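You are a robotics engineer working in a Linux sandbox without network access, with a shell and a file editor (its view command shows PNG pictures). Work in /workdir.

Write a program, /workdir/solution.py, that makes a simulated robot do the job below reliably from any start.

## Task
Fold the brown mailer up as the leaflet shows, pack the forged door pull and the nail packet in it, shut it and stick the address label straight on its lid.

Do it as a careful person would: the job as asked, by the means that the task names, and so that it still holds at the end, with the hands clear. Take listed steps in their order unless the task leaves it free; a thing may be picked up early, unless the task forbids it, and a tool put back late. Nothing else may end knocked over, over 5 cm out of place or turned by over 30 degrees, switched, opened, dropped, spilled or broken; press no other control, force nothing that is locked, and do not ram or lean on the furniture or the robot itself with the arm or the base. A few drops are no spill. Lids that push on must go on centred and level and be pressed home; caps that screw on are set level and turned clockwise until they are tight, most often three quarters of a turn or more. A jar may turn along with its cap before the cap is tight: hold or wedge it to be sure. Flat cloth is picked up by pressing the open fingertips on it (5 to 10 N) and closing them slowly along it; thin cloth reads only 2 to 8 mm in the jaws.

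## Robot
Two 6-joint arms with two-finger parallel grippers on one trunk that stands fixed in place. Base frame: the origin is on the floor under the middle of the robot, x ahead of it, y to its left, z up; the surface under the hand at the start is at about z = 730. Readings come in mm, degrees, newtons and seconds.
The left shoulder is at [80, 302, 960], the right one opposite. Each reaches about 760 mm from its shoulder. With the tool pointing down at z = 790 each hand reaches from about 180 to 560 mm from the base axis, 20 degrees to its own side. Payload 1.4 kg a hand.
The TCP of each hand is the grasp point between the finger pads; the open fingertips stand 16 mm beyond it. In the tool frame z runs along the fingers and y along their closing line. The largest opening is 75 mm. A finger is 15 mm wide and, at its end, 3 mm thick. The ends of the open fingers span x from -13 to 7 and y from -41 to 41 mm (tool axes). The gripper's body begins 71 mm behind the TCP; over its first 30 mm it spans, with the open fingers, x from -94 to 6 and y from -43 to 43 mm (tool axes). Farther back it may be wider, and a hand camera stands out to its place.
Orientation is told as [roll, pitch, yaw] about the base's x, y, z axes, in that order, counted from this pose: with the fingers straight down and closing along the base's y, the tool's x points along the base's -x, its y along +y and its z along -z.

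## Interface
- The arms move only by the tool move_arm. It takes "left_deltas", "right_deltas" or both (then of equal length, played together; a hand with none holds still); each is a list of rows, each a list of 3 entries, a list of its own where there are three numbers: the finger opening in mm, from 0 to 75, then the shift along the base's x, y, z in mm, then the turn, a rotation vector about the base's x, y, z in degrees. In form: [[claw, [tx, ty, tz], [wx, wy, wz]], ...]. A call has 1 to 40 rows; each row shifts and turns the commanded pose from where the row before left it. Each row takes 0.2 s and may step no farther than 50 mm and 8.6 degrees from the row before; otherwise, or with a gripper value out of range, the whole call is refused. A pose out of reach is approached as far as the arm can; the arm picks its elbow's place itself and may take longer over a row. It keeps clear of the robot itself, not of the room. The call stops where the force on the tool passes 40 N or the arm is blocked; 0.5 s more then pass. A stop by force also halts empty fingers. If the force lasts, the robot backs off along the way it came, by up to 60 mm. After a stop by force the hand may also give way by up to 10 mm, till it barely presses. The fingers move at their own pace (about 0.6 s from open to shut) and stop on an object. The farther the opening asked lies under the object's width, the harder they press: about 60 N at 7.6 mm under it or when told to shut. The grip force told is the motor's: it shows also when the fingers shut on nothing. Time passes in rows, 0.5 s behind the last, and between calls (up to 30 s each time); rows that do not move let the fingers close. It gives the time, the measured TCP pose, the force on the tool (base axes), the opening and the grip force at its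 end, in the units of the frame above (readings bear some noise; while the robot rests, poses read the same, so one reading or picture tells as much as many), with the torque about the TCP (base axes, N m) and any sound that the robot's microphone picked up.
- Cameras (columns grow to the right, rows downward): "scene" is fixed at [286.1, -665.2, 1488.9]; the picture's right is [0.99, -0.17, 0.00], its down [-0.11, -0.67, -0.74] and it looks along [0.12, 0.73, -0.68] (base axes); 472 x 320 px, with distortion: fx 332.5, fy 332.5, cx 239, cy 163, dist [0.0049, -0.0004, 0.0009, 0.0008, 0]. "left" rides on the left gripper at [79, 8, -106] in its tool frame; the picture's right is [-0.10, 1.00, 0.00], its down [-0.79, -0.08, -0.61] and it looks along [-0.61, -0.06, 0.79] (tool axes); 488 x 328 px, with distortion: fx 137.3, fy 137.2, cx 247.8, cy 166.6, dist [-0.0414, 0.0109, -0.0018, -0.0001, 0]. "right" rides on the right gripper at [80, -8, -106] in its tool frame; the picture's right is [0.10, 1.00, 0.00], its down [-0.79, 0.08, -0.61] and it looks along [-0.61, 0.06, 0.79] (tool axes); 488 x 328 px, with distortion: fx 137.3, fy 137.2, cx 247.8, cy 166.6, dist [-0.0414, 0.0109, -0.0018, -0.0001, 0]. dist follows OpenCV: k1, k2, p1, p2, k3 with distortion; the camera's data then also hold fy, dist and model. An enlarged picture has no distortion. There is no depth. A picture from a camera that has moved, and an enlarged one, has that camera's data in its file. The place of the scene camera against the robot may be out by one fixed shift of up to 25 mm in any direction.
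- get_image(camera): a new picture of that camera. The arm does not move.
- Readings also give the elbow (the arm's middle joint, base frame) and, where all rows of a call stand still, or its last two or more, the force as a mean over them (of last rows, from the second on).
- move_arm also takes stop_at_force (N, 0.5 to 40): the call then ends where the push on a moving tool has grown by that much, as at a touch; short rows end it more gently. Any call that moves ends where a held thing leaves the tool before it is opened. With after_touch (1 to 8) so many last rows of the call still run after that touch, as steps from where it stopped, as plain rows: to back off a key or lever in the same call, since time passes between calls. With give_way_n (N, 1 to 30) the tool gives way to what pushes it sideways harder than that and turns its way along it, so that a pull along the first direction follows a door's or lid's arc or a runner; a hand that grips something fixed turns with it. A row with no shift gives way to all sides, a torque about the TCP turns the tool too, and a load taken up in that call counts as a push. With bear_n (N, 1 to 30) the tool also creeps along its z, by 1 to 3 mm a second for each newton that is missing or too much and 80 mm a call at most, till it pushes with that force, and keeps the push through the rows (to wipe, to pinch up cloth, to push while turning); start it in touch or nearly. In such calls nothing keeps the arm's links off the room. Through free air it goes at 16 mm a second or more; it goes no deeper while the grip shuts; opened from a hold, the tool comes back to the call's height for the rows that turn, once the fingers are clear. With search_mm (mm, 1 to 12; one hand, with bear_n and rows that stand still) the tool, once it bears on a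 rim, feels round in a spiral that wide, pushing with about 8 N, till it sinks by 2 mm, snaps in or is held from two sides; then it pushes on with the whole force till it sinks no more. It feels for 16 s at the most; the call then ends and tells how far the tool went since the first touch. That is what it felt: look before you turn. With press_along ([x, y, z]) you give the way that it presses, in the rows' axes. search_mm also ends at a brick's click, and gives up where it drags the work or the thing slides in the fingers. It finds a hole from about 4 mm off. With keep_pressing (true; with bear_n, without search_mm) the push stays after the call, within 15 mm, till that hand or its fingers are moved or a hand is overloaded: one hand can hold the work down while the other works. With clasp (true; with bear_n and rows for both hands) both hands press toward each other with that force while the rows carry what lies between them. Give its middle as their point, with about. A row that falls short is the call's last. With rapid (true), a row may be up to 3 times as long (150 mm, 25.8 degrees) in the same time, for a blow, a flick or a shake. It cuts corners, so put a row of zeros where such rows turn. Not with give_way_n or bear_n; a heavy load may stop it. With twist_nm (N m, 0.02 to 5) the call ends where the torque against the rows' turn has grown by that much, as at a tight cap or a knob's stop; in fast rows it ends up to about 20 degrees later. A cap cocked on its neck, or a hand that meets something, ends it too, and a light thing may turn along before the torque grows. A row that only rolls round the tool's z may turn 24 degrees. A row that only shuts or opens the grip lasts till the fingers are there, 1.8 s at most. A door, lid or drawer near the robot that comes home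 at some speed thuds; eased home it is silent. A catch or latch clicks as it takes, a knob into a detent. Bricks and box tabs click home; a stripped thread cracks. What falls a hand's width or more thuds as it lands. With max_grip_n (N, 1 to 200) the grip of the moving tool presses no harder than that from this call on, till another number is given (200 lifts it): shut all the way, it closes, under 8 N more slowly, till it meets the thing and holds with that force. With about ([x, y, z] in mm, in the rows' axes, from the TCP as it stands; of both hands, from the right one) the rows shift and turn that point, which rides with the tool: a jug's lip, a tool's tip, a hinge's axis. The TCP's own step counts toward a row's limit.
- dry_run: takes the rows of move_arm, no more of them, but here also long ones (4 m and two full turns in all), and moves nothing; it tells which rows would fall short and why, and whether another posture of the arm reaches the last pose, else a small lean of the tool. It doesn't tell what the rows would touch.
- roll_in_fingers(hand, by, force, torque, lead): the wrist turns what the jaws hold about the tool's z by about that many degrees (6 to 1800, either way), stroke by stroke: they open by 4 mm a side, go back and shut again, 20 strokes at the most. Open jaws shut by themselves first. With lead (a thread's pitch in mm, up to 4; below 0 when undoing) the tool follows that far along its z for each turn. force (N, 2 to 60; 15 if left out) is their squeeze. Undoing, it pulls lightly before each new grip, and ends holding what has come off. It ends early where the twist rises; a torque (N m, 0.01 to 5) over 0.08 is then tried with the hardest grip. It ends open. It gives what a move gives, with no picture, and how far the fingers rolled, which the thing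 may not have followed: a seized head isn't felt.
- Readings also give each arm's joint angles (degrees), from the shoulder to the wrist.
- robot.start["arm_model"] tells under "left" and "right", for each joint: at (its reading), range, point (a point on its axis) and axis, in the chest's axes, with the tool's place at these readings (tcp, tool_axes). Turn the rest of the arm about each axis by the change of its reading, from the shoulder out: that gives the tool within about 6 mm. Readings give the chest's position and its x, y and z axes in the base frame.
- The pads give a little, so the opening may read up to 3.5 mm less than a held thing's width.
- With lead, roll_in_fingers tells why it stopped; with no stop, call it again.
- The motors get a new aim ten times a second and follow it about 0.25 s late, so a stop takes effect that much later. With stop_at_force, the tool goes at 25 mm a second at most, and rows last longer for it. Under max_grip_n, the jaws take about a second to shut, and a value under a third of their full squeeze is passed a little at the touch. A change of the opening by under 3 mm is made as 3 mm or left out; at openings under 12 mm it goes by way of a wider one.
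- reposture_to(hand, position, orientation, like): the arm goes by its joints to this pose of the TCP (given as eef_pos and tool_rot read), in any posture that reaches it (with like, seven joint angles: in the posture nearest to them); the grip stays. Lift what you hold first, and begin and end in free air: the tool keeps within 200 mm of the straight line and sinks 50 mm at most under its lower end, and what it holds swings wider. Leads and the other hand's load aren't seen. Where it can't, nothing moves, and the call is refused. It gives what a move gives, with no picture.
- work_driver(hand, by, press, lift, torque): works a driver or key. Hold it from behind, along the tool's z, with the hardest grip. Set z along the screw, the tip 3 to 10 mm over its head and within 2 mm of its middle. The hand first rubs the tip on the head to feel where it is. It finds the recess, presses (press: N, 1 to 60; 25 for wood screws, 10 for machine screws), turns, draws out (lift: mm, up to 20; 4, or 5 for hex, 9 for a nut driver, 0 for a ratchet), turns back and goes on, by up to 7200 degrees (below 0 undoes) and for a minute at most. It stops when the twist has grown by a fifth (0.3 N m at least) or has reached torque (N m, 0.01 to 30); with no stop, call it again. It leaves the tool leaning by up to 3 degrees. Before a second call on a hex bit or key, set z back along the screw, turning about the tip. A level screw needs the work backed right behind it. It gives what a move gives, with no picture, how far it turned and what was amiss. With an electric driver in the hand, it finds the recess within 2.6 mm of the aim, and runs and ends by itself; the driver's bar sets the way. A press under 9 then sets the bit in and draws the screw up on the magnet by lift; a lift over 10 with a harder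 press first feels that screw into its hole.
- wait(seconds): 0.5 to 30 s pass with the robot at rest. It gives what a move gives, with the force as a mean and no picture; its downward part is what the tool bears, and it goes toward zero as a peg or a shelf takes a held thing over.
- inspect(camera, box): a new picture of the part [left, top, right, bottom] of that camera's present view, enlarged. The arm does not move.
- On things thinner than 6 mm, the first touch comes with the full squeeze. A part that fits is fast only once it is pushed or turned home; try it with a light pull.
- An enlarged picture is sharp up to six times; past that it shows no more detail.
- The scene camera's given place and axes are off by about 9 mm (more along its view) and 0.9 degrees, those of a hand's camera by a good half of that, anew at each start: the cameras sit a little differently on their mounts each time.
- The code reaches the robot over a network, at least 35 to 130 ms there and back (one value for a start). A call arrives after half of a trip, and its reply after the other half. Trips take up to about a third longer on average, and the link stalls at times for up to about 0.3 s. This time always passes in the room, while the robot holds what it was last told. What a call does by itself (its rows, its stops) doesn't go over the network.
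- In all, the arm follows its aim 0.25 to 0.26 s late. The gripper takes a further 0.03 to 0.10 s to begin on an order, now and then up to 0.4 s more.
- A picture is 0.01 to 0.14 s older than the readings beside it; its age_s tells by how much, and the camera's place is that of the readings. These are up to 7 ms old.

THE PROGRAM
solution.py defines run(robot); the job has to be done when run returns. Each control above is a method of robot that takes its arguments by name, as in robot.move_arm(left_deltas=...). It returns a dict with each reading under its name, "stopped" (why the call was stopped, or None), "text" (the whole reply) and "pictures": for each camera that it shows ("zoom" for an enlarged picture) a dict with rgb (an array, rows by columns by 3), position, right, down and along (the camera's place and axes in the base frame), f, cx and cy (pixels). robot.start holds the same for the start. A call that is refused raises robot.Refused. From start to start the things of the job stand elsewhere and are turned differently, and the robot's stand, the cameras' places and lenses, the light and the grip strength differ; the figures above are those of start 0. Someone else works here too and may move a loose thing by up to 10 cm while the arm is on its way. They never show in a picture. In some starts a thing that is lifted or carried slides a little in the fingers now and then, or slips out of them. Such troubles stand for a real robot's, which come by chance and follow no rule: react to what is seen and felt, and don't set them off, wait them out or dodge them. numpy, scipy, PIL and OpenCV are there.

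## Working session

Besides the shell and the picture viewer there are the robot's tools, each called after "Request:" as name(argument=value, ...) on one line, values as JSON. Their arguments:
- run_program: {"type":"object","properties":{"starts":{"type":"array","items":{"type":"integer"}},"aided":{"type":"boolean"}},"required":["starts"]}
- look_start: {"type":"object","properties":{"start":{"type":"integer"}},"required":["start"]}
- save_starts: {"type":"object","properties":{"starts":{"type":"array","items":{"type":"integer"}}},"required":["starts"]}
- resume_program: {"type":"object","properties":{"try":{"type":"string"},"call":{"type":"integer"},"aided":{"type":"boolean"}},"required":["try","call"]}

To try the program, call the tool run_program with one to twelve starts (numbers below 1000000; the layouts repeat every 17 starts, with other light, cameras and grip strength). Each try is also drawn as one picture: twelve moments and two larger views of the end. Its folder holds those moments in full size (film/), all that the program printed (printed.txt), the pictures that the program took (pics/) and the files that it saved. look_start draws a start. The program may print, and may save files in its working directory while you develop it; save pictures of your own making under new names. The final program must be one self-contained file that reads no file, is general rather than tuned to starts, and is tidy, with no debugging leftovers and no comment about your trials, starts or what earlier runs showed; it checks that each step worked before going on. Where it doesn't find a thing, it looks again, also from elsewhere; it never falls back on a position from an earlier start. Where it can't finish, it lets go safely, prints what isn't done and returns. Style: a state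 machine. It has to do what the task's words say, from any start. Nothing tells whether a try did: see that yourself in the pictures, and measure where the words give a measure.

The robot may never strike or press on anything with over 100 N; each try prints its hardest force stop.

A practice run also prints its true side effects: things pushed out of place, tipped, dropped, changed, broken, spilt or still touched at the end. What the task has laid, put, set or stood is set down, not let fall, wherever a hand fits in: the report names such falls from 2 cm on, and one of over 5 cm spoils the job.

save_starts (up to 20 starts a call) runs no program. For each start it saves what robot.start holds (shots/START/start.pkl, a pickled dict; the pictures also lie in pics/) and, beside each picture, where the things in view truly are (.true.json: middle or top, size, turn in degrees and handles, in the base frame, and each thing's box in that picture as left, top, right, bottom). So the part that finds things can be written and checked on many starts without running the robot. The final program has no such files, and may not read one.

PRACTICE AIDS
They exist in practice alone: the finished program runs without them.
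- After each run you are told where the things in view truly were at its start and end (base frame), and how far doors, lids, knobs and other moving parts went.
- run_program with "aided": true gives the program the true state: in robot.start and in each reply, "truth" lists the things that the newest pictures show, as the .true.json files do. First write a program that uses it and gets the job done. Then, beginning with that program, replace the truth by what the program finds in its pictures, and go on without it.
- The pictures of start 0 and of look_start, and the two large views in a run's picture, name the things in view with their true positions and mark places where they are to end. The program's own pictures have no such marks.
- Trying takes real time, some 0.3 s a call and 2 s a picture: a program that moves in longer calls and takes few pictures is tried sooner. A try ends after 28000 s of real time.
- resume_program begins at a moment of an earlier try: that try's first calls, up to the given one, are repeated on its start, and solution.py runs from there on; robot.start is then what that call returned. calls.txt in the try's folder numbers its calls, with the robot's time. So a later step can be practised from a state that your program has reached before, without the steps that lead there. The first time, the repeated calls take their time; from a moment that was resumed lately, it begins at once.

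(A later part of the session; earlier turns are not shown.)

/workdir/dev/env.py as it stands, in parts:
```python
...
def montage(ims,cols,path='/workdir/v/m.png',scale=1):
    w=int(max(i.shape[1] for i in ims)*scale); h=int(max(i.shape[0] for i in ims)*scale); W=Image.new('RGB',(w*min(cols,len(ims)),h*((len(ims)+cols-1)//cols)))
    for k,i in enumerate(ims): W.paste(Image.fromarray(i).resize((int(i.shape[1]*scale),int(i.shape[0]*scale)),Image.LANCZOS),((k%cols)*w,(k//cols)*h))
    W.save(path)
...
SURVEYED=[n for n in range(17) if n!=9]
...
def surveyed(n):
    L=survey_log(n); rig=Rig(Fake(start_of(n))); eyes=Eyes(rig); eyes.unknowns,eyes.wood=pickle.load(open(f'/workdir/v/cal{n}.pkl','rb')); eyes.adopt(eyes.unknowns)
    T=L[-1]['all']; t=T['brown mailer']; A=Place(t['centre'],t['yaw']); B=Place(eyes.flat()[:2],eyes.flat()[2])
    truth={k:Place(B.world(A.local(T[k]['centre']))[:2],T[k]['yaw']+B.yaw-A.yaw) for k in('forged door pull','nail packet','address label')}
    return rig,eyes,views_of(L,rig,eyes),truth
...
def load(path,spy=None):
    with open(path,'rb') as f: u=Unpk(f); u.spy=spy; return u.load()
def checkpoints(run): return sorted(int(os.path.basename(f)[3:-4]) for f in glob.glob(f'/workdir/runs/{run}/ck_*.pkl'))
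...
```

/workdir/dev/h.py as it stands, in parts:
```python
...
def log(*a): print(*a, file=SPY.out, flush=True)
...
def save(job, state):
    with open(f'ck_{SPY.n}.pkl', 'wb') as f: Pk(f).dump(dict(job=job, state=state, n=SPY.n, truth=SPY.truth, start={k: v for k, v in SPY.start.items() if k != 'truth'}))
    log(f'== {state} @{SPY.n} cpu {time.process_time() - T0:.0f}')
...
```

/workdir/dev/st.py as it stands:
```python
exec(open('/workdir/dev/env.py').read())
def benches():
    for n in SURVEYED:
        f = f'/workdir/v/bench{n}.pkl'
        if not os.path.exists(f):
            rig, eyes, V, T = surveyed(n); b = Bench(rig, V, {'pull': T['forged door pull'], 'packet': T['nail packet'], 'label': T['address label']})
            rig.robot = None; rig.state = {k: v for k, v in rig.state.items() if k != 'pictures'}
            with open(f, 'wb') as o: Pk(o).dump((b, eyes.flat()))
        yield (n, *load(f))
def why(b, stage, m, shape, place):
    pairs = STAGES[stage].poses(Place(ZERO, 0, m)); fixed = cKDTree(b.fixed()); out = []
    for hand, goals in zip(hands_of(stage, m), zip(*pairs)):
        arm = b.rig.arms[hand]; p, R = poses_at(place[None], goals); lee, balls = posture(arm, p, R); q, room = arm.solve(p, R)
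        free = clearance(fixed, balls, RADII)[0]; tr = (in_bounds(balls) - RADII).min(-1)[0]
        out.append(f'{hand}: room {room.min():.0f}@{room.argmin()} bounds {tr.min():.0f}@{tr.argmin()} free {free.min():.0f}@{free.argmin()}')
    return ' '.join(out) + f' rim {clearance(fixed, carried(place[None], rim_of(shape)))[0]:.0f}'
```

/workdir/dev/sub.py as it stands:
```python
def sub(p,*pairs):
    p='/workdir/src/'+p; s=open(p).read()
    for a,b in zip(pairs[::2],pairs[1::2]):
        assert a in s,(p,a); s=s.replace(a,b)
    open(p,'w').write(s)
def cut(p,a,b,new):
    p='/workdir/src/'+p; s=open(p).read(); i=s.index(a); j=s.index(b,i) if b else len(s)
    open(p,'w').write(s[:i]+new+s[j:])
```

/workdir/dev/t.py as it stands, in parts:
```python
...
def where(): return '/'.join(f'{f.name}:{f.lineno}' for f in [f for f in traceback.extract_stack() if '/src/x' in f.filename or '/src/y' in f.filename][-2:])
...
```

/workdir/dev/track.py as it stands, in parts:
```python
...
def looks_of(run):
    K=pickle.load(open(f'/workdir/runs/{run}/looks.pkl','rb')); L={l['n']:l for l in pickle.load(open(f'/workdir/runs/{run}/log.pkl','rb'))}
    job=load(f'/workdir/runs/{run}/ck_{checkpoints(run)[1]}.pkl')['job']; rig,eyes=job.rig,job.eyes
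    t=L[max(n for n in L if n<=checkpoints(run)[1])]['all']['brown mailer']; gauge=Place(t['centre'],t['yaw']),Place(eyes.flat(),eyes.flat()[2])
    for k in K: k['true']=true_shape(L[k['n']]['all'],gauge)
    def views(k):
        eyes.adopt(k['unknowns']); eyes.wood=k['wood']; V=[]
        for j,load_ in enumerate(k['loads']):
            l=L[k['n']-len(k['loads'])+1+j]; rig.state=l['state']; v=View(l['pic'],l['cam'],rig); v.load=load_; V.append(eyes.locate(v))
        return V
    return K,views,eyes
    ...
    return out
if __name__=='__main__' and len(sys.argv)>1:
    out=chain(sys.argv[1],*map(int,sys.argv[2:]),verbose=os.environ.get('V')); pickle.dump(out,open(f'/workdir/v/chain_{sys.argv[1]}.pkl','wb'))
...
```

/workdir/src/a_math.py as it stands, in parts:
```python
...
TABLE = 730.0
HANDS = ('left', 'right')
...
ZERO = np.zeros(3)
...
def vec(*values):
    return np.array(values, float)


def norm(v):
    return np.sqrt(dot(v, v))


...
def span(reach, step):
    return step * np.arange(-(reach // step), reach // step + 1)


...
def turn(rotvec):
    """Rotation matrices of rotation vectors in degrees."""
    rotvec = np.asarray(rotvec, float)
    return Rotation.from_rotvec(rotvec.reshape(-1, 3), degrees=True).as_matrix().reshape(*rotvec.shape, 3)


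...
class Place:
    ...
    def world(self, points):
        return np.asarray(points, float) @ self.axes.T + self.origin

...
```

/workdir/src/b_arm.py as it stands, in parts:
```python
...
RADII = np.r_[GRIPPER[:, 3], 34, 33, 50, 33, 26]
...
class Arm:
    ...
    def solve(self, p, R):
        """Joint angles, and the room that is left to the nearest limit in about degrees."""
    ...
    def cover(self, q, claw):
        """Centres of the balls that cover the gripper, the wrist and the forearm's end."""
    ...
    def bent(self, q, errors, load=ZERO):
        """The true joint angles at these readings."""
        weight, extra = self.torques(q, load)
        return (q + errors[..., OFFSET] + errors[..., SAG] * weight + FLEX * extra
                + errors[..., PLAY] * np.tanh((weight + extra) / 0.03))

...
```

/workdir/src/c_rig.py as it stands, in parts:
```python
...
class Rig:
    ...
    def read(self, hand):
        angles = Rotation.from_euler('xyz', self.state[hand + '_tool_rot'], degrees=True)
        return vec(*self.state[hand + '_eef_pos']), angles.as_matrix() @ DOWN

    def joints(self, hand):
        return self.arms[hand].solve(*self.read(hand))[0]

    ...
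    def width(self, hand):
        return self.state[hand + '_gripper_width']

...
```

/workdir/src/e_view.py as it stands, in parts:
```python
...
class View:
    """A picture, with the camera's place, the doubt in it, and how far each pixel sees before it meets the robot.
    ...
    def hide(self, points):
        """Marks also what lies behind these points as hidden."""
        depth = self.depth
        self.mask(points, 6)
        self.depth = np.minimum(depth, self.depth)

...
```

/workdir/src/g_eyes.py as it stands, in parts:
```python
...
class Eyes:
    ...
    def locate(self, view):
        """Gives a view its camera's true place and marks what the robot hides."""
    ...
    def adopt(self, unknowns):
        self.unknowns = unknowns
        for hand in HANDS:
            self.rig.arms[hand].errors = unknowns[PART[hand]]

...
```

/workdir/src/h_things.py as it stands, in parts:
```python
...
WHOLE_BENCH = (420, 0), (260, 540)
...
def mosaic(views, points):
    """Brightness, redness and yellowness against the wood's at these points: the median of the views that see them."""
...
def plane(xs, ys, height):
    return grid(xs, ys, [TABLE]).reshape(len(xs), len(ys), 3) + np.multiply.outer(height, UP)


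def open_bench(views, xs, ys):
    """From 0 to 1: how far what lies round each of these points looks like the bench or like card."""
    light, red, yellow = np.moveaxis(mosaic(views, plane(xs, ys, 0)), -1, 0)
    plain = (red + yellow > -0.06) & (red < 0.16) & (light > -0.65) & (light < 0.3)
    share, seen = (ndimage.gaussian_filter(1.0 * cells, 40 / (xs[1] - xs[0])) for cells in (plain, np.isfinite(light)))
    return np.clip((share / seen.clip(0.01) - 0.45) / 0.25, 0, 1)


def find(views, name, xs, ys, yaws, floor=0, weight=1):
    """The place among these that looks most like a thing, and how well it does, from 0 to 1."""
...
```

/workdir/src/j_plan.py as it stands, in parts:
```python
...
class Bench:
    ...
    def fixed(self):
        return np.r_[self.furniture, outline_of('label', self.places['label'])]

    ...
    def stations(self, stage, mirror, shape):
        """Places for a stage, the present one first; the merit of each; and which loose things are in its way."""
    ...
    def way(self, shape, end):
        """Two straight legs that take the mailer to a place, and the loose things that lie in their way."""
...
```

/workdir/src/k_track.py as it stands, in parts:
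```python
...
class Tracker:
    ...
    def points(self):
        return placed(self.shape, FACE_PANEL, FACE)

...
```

```bash
cd /workdir; export OMP_NUM_THREADS=1; cat > /tmp/g.py <<'E'
import sys,glob; sys.argv=sys.argv[:1]
exec(open('/workdir/dev/env.py').read())
D=[]
for run in sorted(os.listdir('/workdir/runs')):
    if not run.startswith(('077','081','083')): continue
    try: M=pickle.load(open(f'/workdir/runs/{run}/moves.pkl','rb')); job=load(f'/workdir/runs/{run}/ck_{checkpoints(run)[1]}.pkl')['job']
    except Exception: continue
    rig=job.rig
    for m in M:
        if [k for k in m['r'] if 'out of reach' in k]: continue
        rig.state=m['r']; B={h:rig.arms[h].cover(rig.joints(h),rig.width(h)) for h in HANDS}
        D.append((norm(B['left'][:,None]-B['right'])-RADII[:,None]-RADII,m['tag']))
d=np.array([x[0] for x in D]); G=[range(10),range(10,16),[16],[17],[18],[19],[20],[21],[22,23]]
for a in G:
    s=''
    for b in G:
        v=np.minimum(d[:,a][:,:,b].min((1,2)),d[:,b][:,:,a].min((1,2))); s+=f'{v.min():4.0f}{D[v.argmin()][1][:2]:3}'
    print(list(a)[0],s)
E
python3 /tmp/g.py; sed -n '/def vantage/,/def window/p' src/g_eyes.py | head -32; python3 - <<'E'
from PIL import Image
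import glob
f=sorted(glob.glob('/workdir/runs/083_start14/film/*')); print(len(f),f[-3:])
E
./pv 083_start14 3 0.9 170-172
```

```text
0   10sm    7tu   25tu   49si   22wi   44tu    9ra   15pa   37si 
10    7tu    7tu   30si   37wi  -12wi   41si   -1wi    9ra   43sh 
16   25tu   30si   61si   32wi   -6wi   66wi    2wi   33ra   68ra 
17   49si   37wi   32wi  130wi   91wi   34wi    9wi   48wi   58pa 
18   22wi  -12wi   -6wi   91wi  112ba   15wi   24pa   27pa   33pa 
19   44tu   41si   66wi   34wi   15wi   61wi    4wi   32wi   82ra 
20    9ra   -1wi    2wi    9wi   24pa    4wi    5si   20si   25si 
21   15pa    9ra   33ra   48wi   27pa   32wi   20si   48wi   60cu 
22   37si   43sh   68ra   58pa   33pa   82ra   25si   60cu  140wi 
    def vantage(self, hand, target, far, side, high=55):
        """A free pose from which a hand's camera sees a point, from about this azimuth and elevation."""
        arm = self.rig.arms[hand]
        options = grid(span(90, 15), span(24, 8), span(180, 20), (0.82, 1, 1.2))
        sight = Rz(side + options[:, 0]) @ Ry(90 - high - options[:, 1])
        R = sight @ Rz(options[:, 2]) @ DOWN @ Ry(14)
        p = target + far * options[:, 3:] * sight[..., 2] - R @ vec(80, 0, -106)
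        q, room = arm.solve(p, R)
        cost = (norm(options[:, :2] / (30, 12)) + 5 * abs(options[:, 3] - 1) + norm(q - self.rig.joints(hand)) / 150
                + (20 - room).clip(0) / 8)
        order = np.nonzero(room > 10)[0][np.argsort(cost[room > 10])]
        for first in range(0, len(order), 200):
            some = order[first:first + 200]
            for k in some[self.rig.gaps(hand, q[some], 75).min(-1) > 3][:1]:
                return Goal(p[k], R[k], 75, ZERO, ZERO)
        raise Trouble(f'no place for the {hand} hand to look from')

    def on_blank(self, view):
        """A camera's pose in the blank's frame, and its slopes by the unknowns."""
        unknowns = self.unknowns + 0.01 * np.r_[np.zeros((1, len(USUAL))), np.eye(len(USUAL))]
        position, axes = self.camera_pose(view, unknowns)
        blank = unknowns[:, PART['blank']]
        back = Rz(-blank[:, 2])
        position, axes = apply(back, position - blank * [1, 1, 0]), back @ axes
        return position[0], axes[0], np.c_[position[1:] - position[0], turn_of(axes[1:] @ axes[0].T)].T / 0.01

    def flat(self):
        return np.r_[self.unknowns[PART['blank']], np.zeros(len(AT) - 3)]

    def find_blank(self, views):
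        """Searches the whole bench for the flat blank; gives the view that shows it best."""
        guess = shape_of(x=380, y=40)
12 ['/workdir/runs/083_start14/film/09_225s.png', '/workdir/runs/083_start14/film/10_268s.png', '/workdir/runs/083_start14/film/11_311s.png']
```

View /workdir/v/m.png

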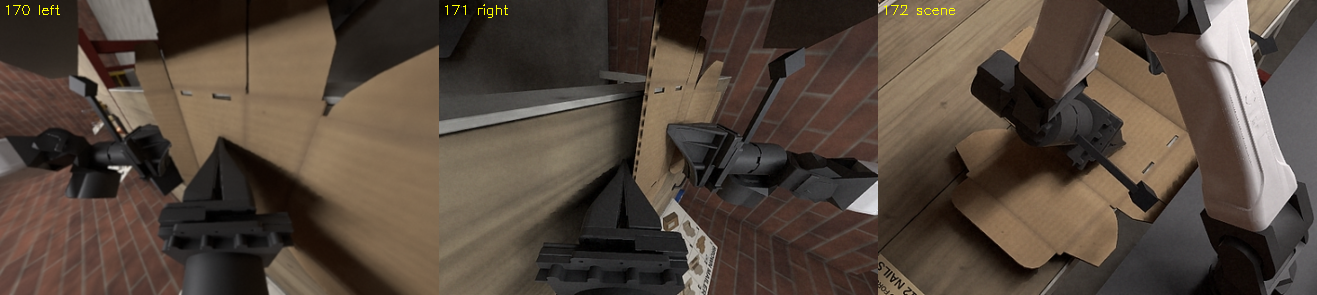

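```bash
cd /workdir; export OMP_NUM_THREADS=1; cat > /tmp/g.py <<'E'
import sys,glob; sys.argv=sys.argv[:1]
exec(open('/workdir/dev/env.py').read())
run='083_start14'; M={m['n']:m for m in pickle.load(open(f'/workdir/runs/{run}/moves.pkl','rb'))}; ck=load(f'/workdir/runs/{run}/ck_134.pkl'); job=ck['job']; rig=job.rig; arm=rig.arms['right']
print(job.bench.edge,[(k,t['centre'],t['yaw'],t['size']) for k,t in ck['truth'].items() if 'feeder' in k or 'label' in k], job.bench.places['label'].xy)
m=M[144]; p,R=m['cmd']['right']; fixed=cKDTree(job.bench.fixed())
for i,(_,d,w) in enumerate(m['k']['right_deltas']):
    p=p+d; R=turn(vec(*w))@R; q=arm.solve(p,R)[0]; B=arm.cover(arm.bent(q,arm.errors),0); g=fixed.query(B)[0]-RADII; z=B[:,2]-RADII-730
    print(i+1,p.round(),'fixed',g.min().round(),g.argmin(),B[g.argmin()].round(),'table',z[10:].min().round(),z[10:].argmin()+10,'tip',z[0].round(1))
print(m['r']['right_eef_pos'],m['r']['right_joint angles'])
E
python3 /tmp/g.py; sed -n '/^def furniture/,/^def near_edge/p' src/h_things.py; python3 - <<'E'
from PIL import Image
im=Image.open('/workdir/runs/083_start14/film/11_311s.png'); print(im.size); im.save('/workdir/v/m.png')
E
```

```text
222 [('address label', [395.0, -119.0, 805.0], -87.0, [89.0, 45.0, 0.0]), ('label feeder', [456.0, -115.0, 767.0], -87.0, [120.0, 118.0, 75.0])] [ 390. -113.]
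1 [277.  25. 780.] fixed 33.0 15 [341. -38. 846.] table 48.0 18 tip 32.0
2 [278.  27. 770.] fixed 26.0 15 [342. -36. 837.] table 39.0 18 tip 22.9
3 [279.  30. 761.] fixed 21.0 15 [343. -34. 828.] table 30.0 18 tip 13.9
4 [280.  32. 752.] fixed 17.0 15 [344. -32. 819.] table 21.0 18 tip 4.8
5 [280.  39. 752.] fixed 14.0 15 [347. -31. 810.] table 28.0 18 tip 4.7
6 [280.  46. 752.] fixed 14.0 15 [348. -30. 802.] table 31.0 11 tip 4.5
7 [280.  52. 751.] fixed 15.0 15 [349. -29. 794.] table 28.0 11 tip 4.3
8 [279.  59. 751.] fixed 16.0 15 [348. -27. 785.] table 27.0 11 tip 4.0
9 [279.  66. 751.] fixed 18.0 15 [347. -26. 777.] table 25.0 11 tip 3.7
10 [279.  73. 751.] fixed 21.0 15 [344. -24. 769.] table 24.0 15 tip 3.3
[275.3, 35.4, 753.6] [40.7, 41.3, 0.0, 136.2, -45.2, 52.5, 22.0]
def furniture(views, feeder):
    """Points that fill whatever stands at the back of the bench. It is taken to rise steeply from its foot."""
    cells = plane(np.arange(480, 820, 5), np.arange(-650, 650, 5), 0)
    _, red, yellow = np.moveaxis(mosaic(views, cells), -1, 0)
    foreign = (red + yellow < -0.17) & (norm(feeder.local(cells)[..., :2] - (0, 85)) > 150)
    behind = np.maximum.accumulate(ndimage.binary_opening(foreign, np.ones((3, 9))), 0).cumsum(0) * 5.0
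    return np.concatenate([cells[(behind > 0) & (behind > z / 2)] + z * UP for z in range(0, 340, 12)])


def near_edge(views):
(640, 400)
```

View /workdir/v/m.png

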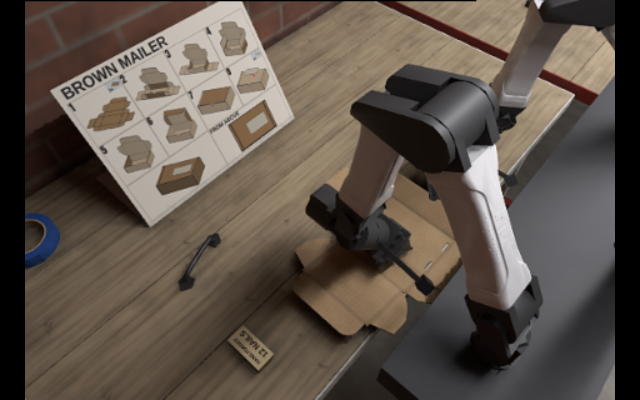

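```bash
cd /workdir; grep -E "^#[0-9]+ watch|spot|grasp|TROUBLE" runs/083_start6/trace.txt | awk '{n=$1; sub(/^#/,"",n); if (n+0<400) print}' | head -40 | sed -E 's/ watch//; s/ERR.*//' | tr '\n' ';'; echo; ./tr 083_start6 531 547 | cut -c1-1500; echo; ./tr 083_start6 800 830 | sed -E 's/fe\+90[^E]*ERR//g; s/lF\[[^;]*//g'
```

```text
#53 (436,-49,-56)  ;#65 (379,-69,-101)  ;#78 (306,-22,-120)  ;#91 (306,-4,-167)  ;#103 (310,-3,-175)  ;#116 (313,-2,-176)  ;#129 (313,-2,-177)  ;#142 (313,-2,-177)  ;#156 (313,-2,-177)  ;#169 (313,-2,-177)  ;#183 (313,-2,-177)  ;#196 (313,-2,-177)  ;TROUBLE curl_lid the mailer does not get to its place;#211 (313,-2,-177)  ;#224 (313,-2,-177)  ;#237 (313,-2,-177)  ;#250 (313,-2,-177)  ;#263 (313,-2,-177)  ;#276 (313,-2,-177)  ;#289 (314,-2,-177)  ;#302 (314,-2,-177)  ;#315 (314,-2,-177)  ;#328 (314,-2,-177)  ;#341 (314,-2,-177)  ;#354 (314,-2,-177)  ;grasp [180. 180.   0.   0.] 32.5259779618293;TROUBLE curl_lid the mailer does not get to its place;#377 (314,-2,-177)  ;#399 (313,-1,-177) li17 ;grasp [  0. 180. -10.   0.] 29.803839920170496;TROUBLE ears stopped in row 6 (left hand): the held thing left the tool; the commanded pose is now the measured one;grasp [  0. 180. -10.   0.] 29.8840730545015;grasp [180. 180.   0.   0.] 16.089095203251247;TROUBLE pack the packet has been moved;grasp [180. 180.   0.   0.] 15.95665623524718;TROUBLE pack the packet has been moved;grasp [180. 180.   0.   0.] 16.176882457174372;TROUBLE pack the packet has been moved;grasp [180. 180.   0.   0.] 16.264266800941073;TROUBLE pack the packet has been moved;
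#531 watch (314,-2,-174) fr95 ba96 li-3 tu5 fe+-40 be+-37 fe--40 be--37 ERR [2.4 1.6 -0.8] 0.72;== ears @531 cpu 91;#534 watch (314,-2,-174) fr95 ba96 li-3 tu5 fe+-40 be+-37 fe--40 be--37 ERR [2.5 1.6 -0.9] 0.76;535 views_of:193/face:77 lF[-7 -1 1] g74.9 rF[1 0 -1] g74.9;537 views_of:193/face:77 lF[-5 -2 2] g74.9 rF[1 0 -2] g74.9;539 transfer:264/retire:175 lF[-3 -1 1] g74.9 rF[-5 5 -3] g74.9;grasp [0. 180. -10. 0.] 29.803839920170496;540 station:105/transfer:275 lF[-5 2 -1] g74.9 rF[-2 1 0] g74.9;542 station:105/transfer:280 lF[-1 0 3] g53.0 rF[-1 2 -1] g74.9;543 station:105/transfer:281 lF[0 1 2] g53.0 rF[-1 3 0] g74.9;544 station:105/transfer:282 lF[-8 2 2] g9.1 rF[-2 2 0] g74.9;545 station:105/transfer:286 lF[1 0 0] g0.0 rF[0 0 -1] g74.9 stopped in row 6 (left hand): the held thing left the tool; the commanded pose is now the measured one;TROUBLE ears stopped in row 6 (left hand): the held thing left the tool; the commanded pose is now the measured one;546 let_go:88 lF[-9 3 1] g0.0 rF[1 0 0] g74.9;547 let_go:88 lF[-6 1 0] g0.0 rF[3 -2 -1] g74.9;== ears @547 cpu 98;

800 carry:161/leave_wall:185 ;801 carry:161/leave_wall:186 ;802 carry:161/leave_wall:187 ;803 watch:68/face:77 ;804 watch:68/face:77 ;#807 watch (376,40,-90) fr90 ba89 li-4 tu5  [1.5 -0.1 -0.1] 0.73;808 views_of:193/face:77 ;810 views_of:193/face:77 ;812 transfer:264/retire:175 ;grasp [180. 180. 0. 0.] 16.089095203251247;813 pack:537/transfer:275 ;TROUBLE pack the packet has been moved;815 let_go:88 ;816 let_go:88 ;== pack @816 cpu 154;817 watch:68/face:77 ;818 watch:68/face:77 ;#821 watch (376,40,-90) fr90 ba89 li-4 tu5  [1.5 0.1 -0.1] 0.70;822 views_of:193/face:77 ;824 views_of:193/face:77 ;826 transfer:264/retire:175 ;grasp [180. 180. 0. 0.] 15.95665623524718;827 pack:537/transfer:275 ;TROUBLE pack the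 packet has been moved;829 let_go:88 ;830 let_go:88 ;== pack @830 cpu 159;
```

```bash
cd /workdir; export OMP_NUM_THREADS=1; cat > /tmp/g.py <<'E'
import sys,glob; sys.argv=sys.argv[:1]
exec(open('/workdir/dev/st.py').read())
run='083_start6'; ck=load(f'/workdir/runs/{run}/ck_206.pkl'); job=ck['job']; b=job.bench; sh=job.tracker.shape
print(sh[:3],{k:(p.xy,p.yaw) for k,p in b.places.items()},b.edge)
for m in (1,-1):
    places,merit,blocked=b.stations('walls',m,sh); k=merit.argmax(); print(m,places[k],merit[k],merit[0],{n:(v[0],v[k]) for n,v in blocked.items()}, why(b,'walls',m,sh,places[0]),'|',why(b,'walls',m,sh,places[k]))
    if merit[k]>-20: legs,iw=b.way(sh,places[k]); print([l[[0,-1]] for l in legs],iw)
E
python3 /tmp/g.py;  ./tr 083_start6 211 224
```

```text
[ 313.    0. -180.] {'packet': (array([334., 215.]), np.float64(140.5)), 'pull': (array([515., 172.]), np.float64(11.5)), 'label': (array([ 518., -285.]), np.float64(-121.0))} 238
1 [ 313.    0. -180.] 9.966698194044232 9.966698194044232 {'packet': (np.False_, np.False_), 'pull': (np.False_, np.False_)} left: room 34@8 bounds 20@11 free 35@0 right: room 15@3 bounds 20@12 free 34@0 rim 85 | left: room 34@8 bounds 20@11 free 35@0 right: room 15@3 bounds 20@12 free 34@0 rim 85
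[array([[ 313.,    0., -180.],
       [ 313.,    0., -180.]]), array([[ 313.,    0., -180.],
       [ 313.,    0., -180.]])] []
-1 [333.  27. 365.] 3.4598122022759554 -162.8413946730809 {'packet': (np.False_, np.True_), 'pull': (np.False_, np.False_)} right: room -94@8 bounds 4@0 free 35@0 left: room -138@5 bounds -36@0 free 35@0 rim 85 | right: room 34@8 bounds 46@12 free 35@0 left: room 16@3 bounds 31@12 free 35@0 rim 85
[array([[ 313.,    0., -180.],
       [ 333.,   27., -355.]]), array([[333.,  27., 365.],
       [333.,  27., 365.]])] ['packet', 'pull']
#211 watch (313,-2,-177) ERR [1.1 0.1 -0.2] 0.70;212 drag:132/approach:172 lF[-5 3 2] g0.0 rF[1 0 -3] g74.9;213 drag:132/approach:172 lF[-5 3 1] g0.0 rF[0 0 2] g0.0;214 station:108/drag:133 lF[0 0 3] g0.0 rF[0 0 2] g0.0;215 station:108/drag:133 lF[-4 3 8] g0.0 rF[-1 -1 8] g0.0;216 station:108/drag:133 lF[-2 0 18] g0.0 rF[2 -1 16] g0.0;217 station:108/drag:133 lF[3 -2 18] g0.0 rF[4 0 17] g0.0;218 station:108/drag:134 lF[2 -3 18] g0.0 rF[1 -1 18] g0.0;219 station:108/drag:136 lF[2 0 -2] g0.0 rF[0 0 -2] g0.0;220 watch:68/face:77 lF[5 -4 2] g74.9 rF[0 0 -3] g0.0;221 watch:68/face:77 lF[4 -3 1] g74.9 rF[0 0 -4] g74.9;#224 watch (313,-2,-177) ERR [1.3 0.3 -0.2] 0.67;
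```

```bash
cd /workdir; export OMP_NUM_THREADS=1; cat > /tmp/g.py <<'E'
import sys,glob; sys.argv=sys.argv[:1]
exec(open('/workdir/dev/st.py').read())
run='083_start6'; ck=load(f'/workdir/runs/{run}/ck_206.pkl'); job=ck['job']; b=job.bench; sh=job.tracker.shape; sh[:3]=314.3,-1.7,-177.2
places,merit,blocked=b.stations('walls',1,sh); k=merit.argmax(); print(places[k],merit[k],merit[0],{n:(v[0],v[k]) for n,v in blocked.items()}, why(b,'walls',1,sh,places[0]))
L={l['n']:l for l in pickle.load(open(f'/workdir/runs/{run}/log.pkl','rb'))}
job=load(f'/workdir/runs/{run}/ck_816.pkl')['job']; print(job.bench.places['packet'].xy,job.bench.places['packet'].yaw, L[814]['all']['nail packet']['centre'],L[814]['all']['nail packet']['yaw'])
job=load(f'/workdir/runs/{run}/ck_788.pkl')['job']; print(job.bench.places['packet'].xy)
E
python3 /tmp/g.py; sed -n '1,/^def furniture/p' src/h_things.py; ./pv 083_start6 3 0.9 809 811 814; cp v/m.png v/m1.png;  ./pv 083_start15 4 0.7 509-543
```

```text
[ 313.    0. -180.] 9.902861210297917 3.836368379140323 {'packet': (np.True_, np.False_), 'pull': (np.False_, np.False_)} left: room 30@8 bounds 12@11 free 35@0 right: room 15@3 bounds 27@12 free 28@0 rim 85
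[366. 520.] 176.5 [363.0, 522.0, 739.0] 0.0
[368. 520.]


# ---------------------------------------------------------------- finding the other things

# A patch is a level rounded rectangle on a thing: its middle, its half sizes, the radius added to them, the mix
# of brightness, redness and yellowness that is about 1 more inside it, and its sides (-x, +x, -y, +y) that show.
Patch = namedtuple('Patch', 'middle half radius mix sides')
# A thing has patches, the least score that counts, the weakest side's part in that score, and a bounding box.
Thing = namedtuple('Thing', 'patches least strict low high')
WHOLE_BENCH = (420, 0), (260, 540)
THINGS = {
    'pull': Thing([Patch((-48, 0, 3), (0, 0), 14, (-2, 0, 0), (0, 2, 3)), Patch((48, 0, 3), (0, 0), 14, (-2, 0, 0), (1, 2, 3)),
                   Patch((0, 0, 21), (40, 0), 5, (-2, 0, 0), (2, 3))], 0.55, 0, (-67, -15, 0), (67, 15, 30)),
    'packet': Thing([Patch((0, 0, 18), (37.5, 18), 0, (2.5, -8, 3), (0, 1, 2, 3))], 0.56, 0.5, (-38, -18, 0), (38, 18, 18)),
    'label': Thing([Patch((0, 0, 75), (44.5, 22.5), 0, (1.3, -1, -1), (0, 1, 2, 3)),
                    Patch((0, 60, 75), (59, 56), 0, (-0.5, -2, -2), (0, 1, 3))], 0.4, 0, (-60, -23, 0), (60, 120, 76)),
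    'held label': Thing([Patch((0, 0, 0), (37.3, 22.5), 0, (0.5, -3, -2), (0, 1, 2, 3))], 0.3, 0, None, None),
    'stuck label': Thing([Patch((0, 0, 0), (44.5, 22.5), 0, (0.5, -3, -2), (0, 1, 2, 3))], 0.5, 0, None, None)}
THINGS['boxed packet'] = THINGS['packet']
THINGS['boxed pull'] = THINGS['pull']._replace(patches=[patch._replace(mix=(0, -2, -2)) for patch in THINGS['pull'].patches])


def mosaic(views, points):
    """Brightness, redness and yellowness against the wood's at these points: the median of the views that see them."""
    layers = []
    for view in views:
        seen = sample(np.dstack([view.light, view.red, view.yellow, view.depth]), view.pixels(points))
        sight = view.position - points
        far = norm(sight)
        good = (seen[..., 3] > far) & (far < 650) & (sight[..., 2] > 0.3 * far)
        layers.append(np.where(good[..., None], seen[..., :3] - view.wood, np.nan))
    layers = np.sort(layers, 0)
    count = np.isfinite(layers).sum(0)
    return np.take_along_axis(layers, np.stack([(count - 1) // 2, count // 2]), 0).mean(0)


def plane(xs, ys, height):
    return grid(xs, ys, [TABLE]).reshape(len(xs), len(ys), 3) + np.multiply.outer(height, UP)


def open_bench(views, xs, ys):
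    """From 0 to 1: how far what lies round each of these points looks like the bench or like card."""
    light, red, yellow = np.moveaxis(mosaic(views, plane(xs, ys, 0)), -1, 0)
    plain = (red + yellow > -0.06) & (red < 0.16) & (light > -0.65) & (light < 0.3)
    share, seen = (ndimage.gaussian_filter(1.0 * cells, 40 / (xs[1] - xs[0])) for cells in (plain, np.isfinite(light)))
    return np.clip((share / seen.clip(0.01) - 0.45) / 0.25, 0, 1)


def find(views, name, xs, ys, yaws, floor=0, weight=1):
    """The place among these that looks most like a thing, and how well it does, from 0 to 1."""
    patches, strict, cell = THINGS[name].patches, THINGS[name].strict, xs[1] - xs[0]
    images = [mosaic(views, plane(xs, ys, floor + patch.middle[2])) @ patch.mix for patch in patches]
    scores, weakest = np.zeros((len(yaws), len(xs), len(ys))), np.ones((len(yaws), len(xs), len(ys)))
    for patch, image in zip(patches, images):
        seen, image = np.isfinite(image).astype(np.float32), np.nan_to_num(image).astype(np.float32)
        offsets = span(norm(vec(*patch.middle[:2])) + norm(vec(*patch.half)) + patch.radius + 12, cell)
        for score, least, yaw in zip(scores, weakest, yaws):
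            local = (plane(offsets, offsets, 0) @ Rz(yaw) - patch.middle)[..., :2]
            beyond = abs(local) - patch.half
            outside = norm(beyond.clip(0)) + beyond.max(-1).clip(None, 0) - patch.radius
            band = outside * np.exp(-0.5 * (outside / (1.5 + cell)) ** 2)
            side = np.where(beyond[..., 0] > beyond[..., 1], local[..., 0] > 0, 2 + (local[..., 1] > 0))
            for k in patch.sides:
                kernels = [(sign * band * (side == k)).clip(0).astype(np.float32) for sign in (-1, 1)]
                (inner, a), (outer, b) = ([cv2.filter2D(values, -1, kernel / kernel.sum(), borderType=cv2.BORDER_CONSTANT)
                                           for values in (image, seen)] for kernel in kernels)
                contrast, share = np.tanh(inner / a.clip(0.01) - outer / b.clip(0.01)), np.minimum(a, b)
                score += contrast * share
                np.minimum(least, 0.5 + (contrast - 0.5) * share, out=least)
    scores = weight * ((1 - strict) * scores / sum(len(patch.sides) for patch in patches) + strict * weakest)
    turned, i, j = np.unravel_index(scores.argmax(), scores.shape)
    return Place((xs[i], ys[j]), yaws[turned]), scores.max()


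def seek(views, name, middle, reach):
    """Searches a part of the bench for a thing; gives its place, or None."""
    xs, ys = (at + span(far, 4) for at, far in zip(middle, reach))
    turns, weight = (360, 1) if name == 'label' else (180, open_bench(views, xs, ys))
    rough, score = find(views, name, xs, ys, np.arange(0, turns, 7.5), weight=weight)
    if score < THINGS[name].least:
        return None
    xs, ys = (at + span(140 if name == 'label' else 85, 1) for at in rough.xy)
    return find(views, name, xs, ys, rough.yaw + span(8, 1))[0]


def outline_of(name, place):
    """Points that fill a thing."""
    low, high = THINGS[name].low, THINGS[name].high
    return place.world(grid(*[np.linspace(a, b, int((b - a) / 9) + 2) for a, b in zip(low, high)]))


def furniture(views, feeder):
```

View /workdir/v/m1.png

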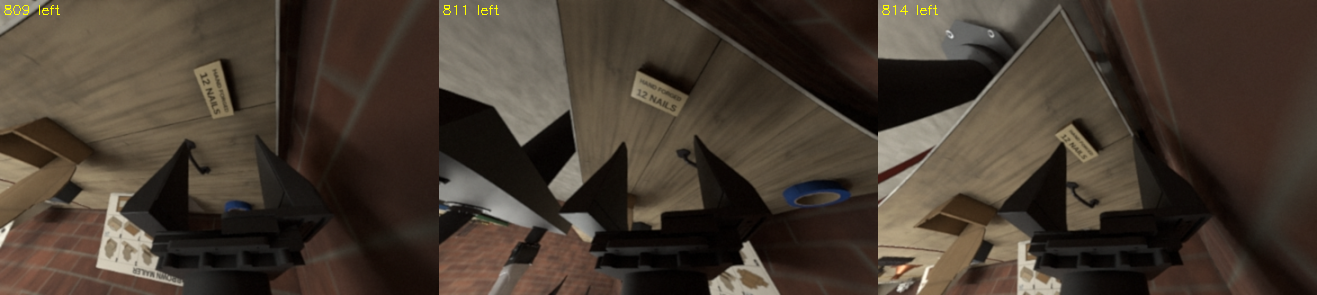

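View /workdir/v/m.png

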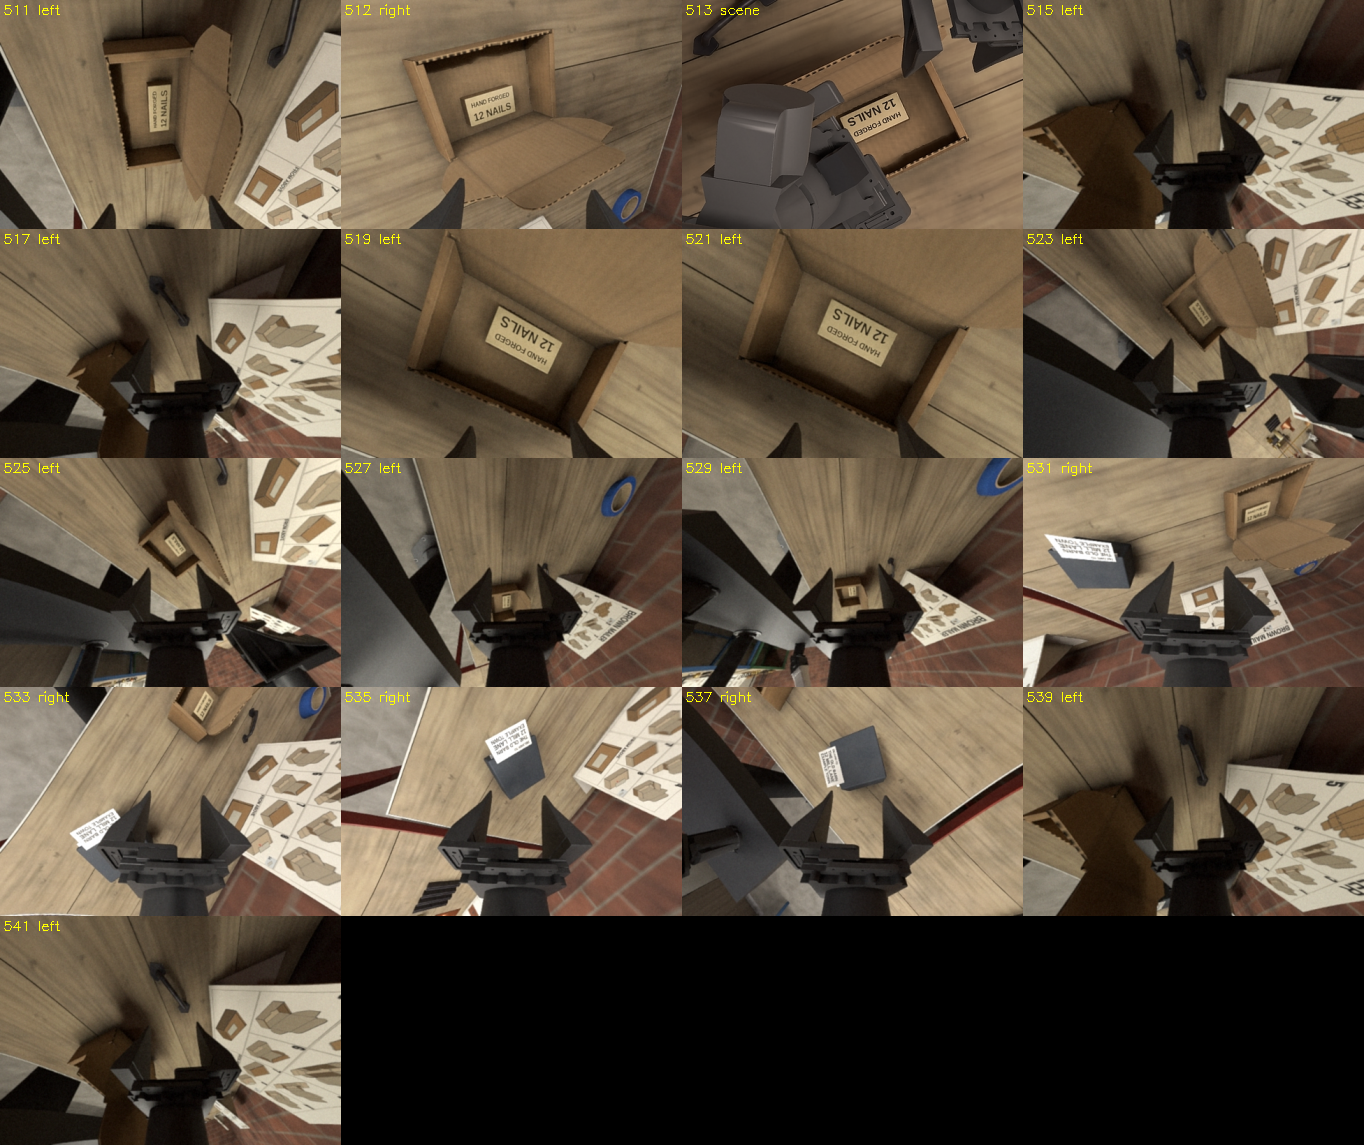

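```bash
cd /workdir; export OMP_NUM_THREADS=1; cat > dev/sp.py <<'E'
import sys,re; ARGS=sys.argv[1:]; sys.argv=sys.argv[:1]
exec(open('/workdir/dev/env.py').read())
NAME={'pull':'forged door pull','packet':'nail packet'}
def cases(run):
    L={l['n']:l for l in pickle.load(open(f'/workdir/runs/{run}/log.pkl','rb'))}; K=pickle.load(open(f'/workdir/runs/{run}/looks.pkl','rb'))
    job=load(f'/workdir/runs/{run}/ck_{checkpoints(run)[1]}.pkl')['job']; rig,eyes=job.rig,job.eyes
    tr=[l.split() for l in open(f'/workdir/runs/{run}/trace.txt')]; calls={int(t[0]):t[3] for t in tr if t[0].isdigit() and len(t)>3}
    def view(n):
        k=max([k for k in K if k['n']<n],key=lambda k:k['n']); job.tracker.shape=k['got']; eyes.adopt(k['unknowns']); eyes.wood=k['wood']
        l=L[n]; rig.state=l['state']; v=eyes.locate(View(l['pic'],l['cam'],rig)); m=job.tracker.points(); v.hide(np.r_[[ZERO],m[m[:,2]>TABLE+8]]); return v
    for n,w in calls.items():
        if '/transfer:275' in w and n+1 in L:
            a=[k for k in range(n-6,n) if k in L and calls.get(k-1,'').startswith(('views_of','face'))][-2:]
            if len(a)==2:
                p=vec(*L[n+1]['state'][L[n+1]['cam']+'_eef_pos']); name=min(NAME,key=lambda k:norm((L[n+1]['all'][NAME[k]]['centre']-p)[:2]))
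                yield n,name,L[n+1]['all'][NAME[name]],[view(k) for k in a],[view(n+1)]
    if run.endswith('t15'): yield 515,'pull',L[515]['all'][NAME['pull']],[view(515),view(517)],[view(515)]
def both_(V,name,t,reach):
    xs,ys=(at+span(reach,4) for at in t['centre'][:2]); d=norm(plane(xs,ys,0)[...,:2]-t['centre'][:2]); w=open_bench(V,xs,ys); y=np.arange(0,180,7.5)
    a=find(V,name,xs,ys,y,weight=d<12)[1]; b=find(V,name,xs,ys,y,weight=w*(d>20)); return f'{a:.2f} w{w[d<12].mean():.1f} other {b[1]:.2f}@{norm(b[0].xy-t["centre"][:2]):.0f}'
if __name__=='__main__':
  for run in ARGS:
    seen=set()
    for n,name,t,V,G in cases(run):
        key=name,tuple(t['centre'])
        if key not in seen: print(run[-2:],n,name,both_(V,name,t,150),'| glance',both_(G,name,t,110),flush=True)
        seen.add(key)
E
python3 dev/sp.py 083_start{0,1,2,4,6,8} > /tmp/a & python3 dev/sp.py 083_start{11,12,13,15,16} > /tmp/b; wait; cat /tmp/a /tmp/b
```

```text
t0 59 packet 0.77 w1.0 other 0.52@30 | glance 0.79 w1.0 other 0.46@30
t0 501 packet 0.78 w1.0 other 0.53@24 | glance 0.73 w1.0 other 0.58@20
t0 526 pull 0.86 w1.0 other 0.53@23 | glance 0.94 w1.0 other 0.49@40
t1 513 packet 0.58 w1.0 other 0.83@20 | glance 0.45 w1.0 other 0.81@20
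t1 538 pull 0.50 w1.0 other 0.82@20 | glance 0.50 w1.0 other 0.90@20
t2 59 packet 0.85 w1.0 other 0.46@83 | glance 0.82 w1.0 other 0.42@65
t2 539 packet 0.79 w1.0 other 0.43@34 | glance 0.77 w1.0 other 0.41@37
t2 564 pull 0.87 w1.0 other 0.47@34 | glance 0.87 w1.0 other 0.45@30
t4 59 packet 0.81 w1.0 other 0.61@20 | glance 0.76 w1.0 other 0.50@20
t4 487 packet 0.66 w1.0 other 0.56@22 | glance 0.64 w1.0 other 0.49@22
t4 512 pull 0.86 w1.0 other 0.80@22 | glance 0.88 w1.0 other 0.76@22
t6 360 packet 0.84 w1.0 other 0.40@25 | glance 0.78 w1.0 other 0.39@126
t6 540 pull 0.82 w1.0 other 0.62@20 | glance 0.89 w1.0 other 0.53@20
t6 558 pull 0.84 w1.0 other 0.59@20 | glance 0.91 w1.0 other 0.56@20
t6 813 packet 0.80 w1.0 other 0.85@54 | glance 0.63 w1.0 other 0.60@65
t8 550 packet 0.75 w1.0 other 0.55@49 | glance 0.75 w0.0 other 0.16@153
t8 575 pull 0.82 w1.0 other 0.54@20 | glance 0.92 w1.0 other 0.53@32
11 502 packet 0.80 w1.0 other 0.49@144 | glance 0.80 w1.0 other 0.34@20
11 527 pull 0.89 w1.0 other 0.63@97 | glance 0.93 w1.0 other 0.58@33
12 58 packet 0.86 w0.9 other 0.73@36 | glance 0.79 w0.6 other 0.54@32
12 78 pull 0.81 w1.0 other 0.50@20 | glance 0.93 w1.0 other 0.52@20
12 480 packet 0.78 w1.0 other 0.44@78 | glance 0.74 w1.0 other 0.39@31
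12 504 pull 0.87 w1.0 other 0.52@22 | glance 0.91 w1.0 other 0.47@20
13 452 packet 0.74 w1.0 other 0.54@20 | glance 0.72 w1.0 other 0.58@20
15 59 packet 0.87 w1.0 other 0.66@151 | glance 0.84 w1.0 other 0.34@47
15 494 packet 0.80 w1.0 other 0.41@54 | glance 0.77 w1.0 other 0.42@49
15 515 pull 0.83 w0.6 other 0.40@51 | glance 0.85 w0.0 other 0.00@153
16 59 packet 0.81 w0.9 other 0.71@30 | glance 0.72 w0.7 other 0.60@76
16 73 pull 0.85 w1.0 other 0.51@82 | glance 0.93 w1.0 other 0.44@33
16 538 pull 0.91 w0.5 other 0.49@86 | glance 0.73 w1.0 other 0.42@45
16 580 packet 0.84 w0.9 other 0.55@28 | glance 0.83 w0.9 other 0.59@24
```

```bash
cd /workdir; export OMP_NUM_THREADS=1; cat > /tmp/g.py <<'E'
import sys; sys.argv=['x']; __name__='y'
exec(open('/workdir/dev/sp.py').read())
ims=[]
for run,k in (('083_start6',813),('083_start12',58),('083_start16',59)):
  for n,name,t,V,G in cases(run):
    if n!=k: continue
    xs,ys=(at+span(110,1) for at in t['centre'][:2]); 
    for vs in (V,G):
        m=mosaic(vs,plane(xs,ys,18)); im=np.nan_to_num(m@(2.5,-8,3),nan=-2); p,s=find(vs,name,xs[::4],ys[::4],np.arange(0,180,7.5)); print(p.xy,p.yaw,s,t['centre'],t['yaw'])
        im=cv2.cvtColor(((im+2)*50).clip(0,255).astype(np.uint8),cv2.COLOR_GRAY2RGB); c=p.world(vec((-37,-18,0),(37,-18,0),(37,18,0),(-37,18,0)))[:,:2]-(xs[0],ys[0]); cv2.polylines(im,[c[:,::-1].astype(np.int32)],True,(255,0,0)); ims.append(im)
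montage(ims,6)
E
python3 /tmp/g.py
```

```text
[349. 576.] 157.5 0.916613407433033 [363.0, 522.0, 739.0] 0.0
[341. 584.] 142.5 0.8124052658677101 [363.0, 522.0, 739.0] 0.0
[228. 296.] 127.5 0.8592966943979263 [246.0, 270.0, 739.0] -62.0
[164. 312.] 90.0 0.9327745363116264 [246.0, 270.0, 739.0] -62.0
[233. 373.] 142.5 0.8575468361377716 [251.0, 351.0, 739.0] -64.0
[233. 365.] 157.5 0.8009986951947212 [251.0, 351.0, 739.0] -64.0
```

View /workdir/v/m.png

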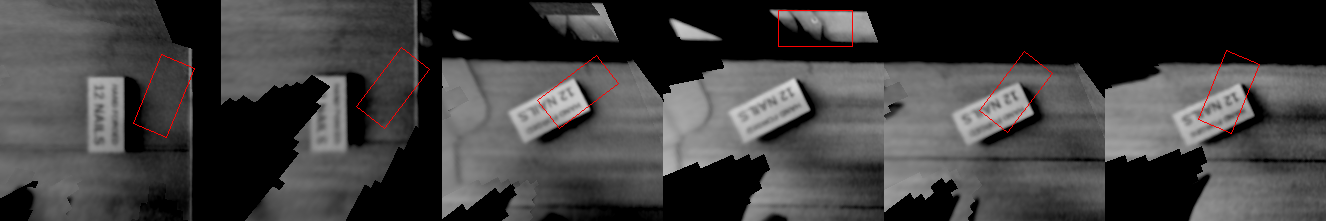

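```bash
cd /workdir; export OMP_NUM_THREADS=1; cat > /tmp/e.py <<'E'
exec(open('/workdir/dev/sub.py').read())
sub('h_things.py',"""(light > -0.65) & (light < 0.3)""","""(light > -1.1) & (light < 0.3)""",
"""        seen, image = np.isfinite(image).astype(np.float32), np.nan_to_num(image).astype(np.float32)
        offsets = span(norm(vec(*patch.middle[:2])) + norm(vec(*patch.half)) + patch.radius + 12, cell)
""","""        offsets = span(norm(vec(*patch.middle[:2])) + norm(vec(*patch.half)) + patch.radius + 12, cell)
        seen, image = np.isfinite(image).astype(np.float32), without_lows(image, len(offsets))
""","""def find(views,""","""def without_lows(image, window):
    \"\"\"An image with its gaps at 0, and cut off a little under its local median: a shadow makes no contrast.\"\"\"
    seen = np.isfinite(image)
    levels = np.where(seen, image, np.median(image[seen]) if seen.any() else 0) * 20 + 128
    usual = (cv2.medianBlur(levels.clip(0, 255).astype(np.uint8), min(window, 199) | 1) - 128.0) / 20
    return np.where(seen, np.maximum(image, usual - 0.45), 0).astype(np.float32)


def find(views,""")
E
python3 /tmp/e.py; cat > dev/sv.py <<'E'
import sys; ARGS=sys.argv[1:]; sys.argv=sys.argv[:1]
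exec(open('/workdir/dev/env.py').read())
for n in SURVEYED[int(ARGS[0])::2]:
    rig,eyes,V,T=surveyed(n); s=f'{n}:'
    for name,k in (('pull','forged door pull'),('packet','nail packet'),('label','address label')):
        xs,ys=(at+span(far,4) for at,far in zip(*WHOLE_BENCH)); turns,w=(360,1) if name=='label' else (180,open_bench(V,xs,ys)); d=norm(plane(xs,ys,0)[...,:2]-T[k].xy); y=np.arange(0,turns,7.5)
        p,a=find(V,name,xs,ys,y,weight=w); b=find(V,name,xs,ys,y,weight=w*(d>45))[1]; s+=f' {a:.2f}/{b:.2f}@{norm(p.xy-T[k].xy):.0f}'
    print(s,flush=True)
E
(python3 dev/sv.py 0; python3 dev/sp.py 083_start{4,6,8,13}) > /tmp/a & (python3 dev/sv.py 1; python3 dev/sp.py 083_start{12,15,16}) > /tmp/b; wait; cat /tmp/a /tmp/b
```

```text
0: 0.87/0.46@2 0.71/0.46@2 0.69/0.28@2
2: 0.80/0.42@3 0.85/0.44@4 0.60/0.26@3
4: 0.79/0.74@3 0.83/0.31@5 0.58/0.31@0
6: 0.83/0.38@3 0.84/0.37@3 0.68/0.28@4
8: 0.87/0.43@2 0.68/0.42@2 0.72/0.28@3
11: 0.83/0.49@5 0.79/0.36@1 0.65/0.26@3
13: 0.83/0.44@1 0.65/0.36@4 0.69/0.26@4
15: 0.73/0.42@3 0.78/0.39@2 0.66/0.27@5
t4 59 packet 0.81 w1.0 other 0.59@20 | glance 0.76 w1.0 other 0.52@20
t4 487 packet 0.63 w1.0 other 0.53@20 | glance 0.61 w1.0 other 0.46@22
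t4 512 pull 0.86 w1.0 other 0.80@22 | glance 0.88 w1.0 other 0.76@22
t6 360 packet 0.83 w1.0 other 0.38@25 | glance 0.76 w1.0 other 0.32@134
t6 540 pull 0.82 w1.0 other 0.62@20 | glance 0.89 w1.0 other 0.53@20
t6 558 pull 0.84 w1.0 other 0.59@20 | glance 0.91 w1.0 other 0.56@20
t6 813 packet 0.80 w1.0 other 0.40@161 | glance 0.61 w1.0 other 0.40@22
t8 550 packet 0.65 w1.0 other 0.37@152 | glance 0.71 w0.0 other 0.16@153
t8 575 pull 0.82 w1.0 other 0.54@20 | glance 0.92 w1.0 other 0.53@32
13 452 packet 0.73 w1.0 other 0.50@20 | glance 0.72 w1.0 other 0.59@20
1: 0.90/0.75@2 0.86/0.47@4 0.58/0.27@3
3: 0.69/0.46@6 0.74/0.44@11 0.51/0.28@8
5: 0.83/0.42@5 0.73/0.35@5 0.67/0.23@3
7: 0.86/0.41@7 0.78/0.28@3 0.65/0.26@1
10: 0.77/0.65@6 0.83/0.38@6 0.50/0.30@4
12: 0.91/0.67@5 0.86/0.44@5 0.60/0.27@2
14: 0.84/0.45@3 0.84/0.47@2 0.70/0.31@3
16: 0.86/0.43@4 0.76/0.51@4 0.62/0.24@1
12 58 packet 0.85 w0.9 other 0.45@32 | glance 0.78 w0.7 other 0.44@89
12 78 pull 0.81 w1.0 other 0.50@20 | glance 0.93 w1.0 other 0.52@20
12 480 packet 0.76 w1.0 other 0.35@29 | glance 0.73 w1.0 other 0.35@31
12 504 pull 0.87 w1.0 other 0.52@22 | glance 0.91 w1.0 other 0.47@20
15 59 packet 0.77 w1.0 other 0.38@124 | glance 0.83 w1.0 other 0.32@47
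15 494 packet 0.77 w1.0 other 0.33@20 | glance 0.74 w1.0 other 0.32@49
15 515 pull 0.83 w0.7 other 0.40@64 | glance 0.85 w0.0 other 0.00@153
16 59 packet 0.79 w1.0 other 0.58@26 | glance 0.70 w0.8 other 0.55@76
16 73 pull 0.85 w1.0 other 0.51@82 | glance 0.93 w1.0 other 0.44@33
16 538 pull 0.91 w0.8 other 0.52@23 | glance 0.73 w1.0 other 0.46@20
16 580 packet 0.83 w1.0 other 0.53@28 | glance 0.78 w1.0 other 0.63@25
```

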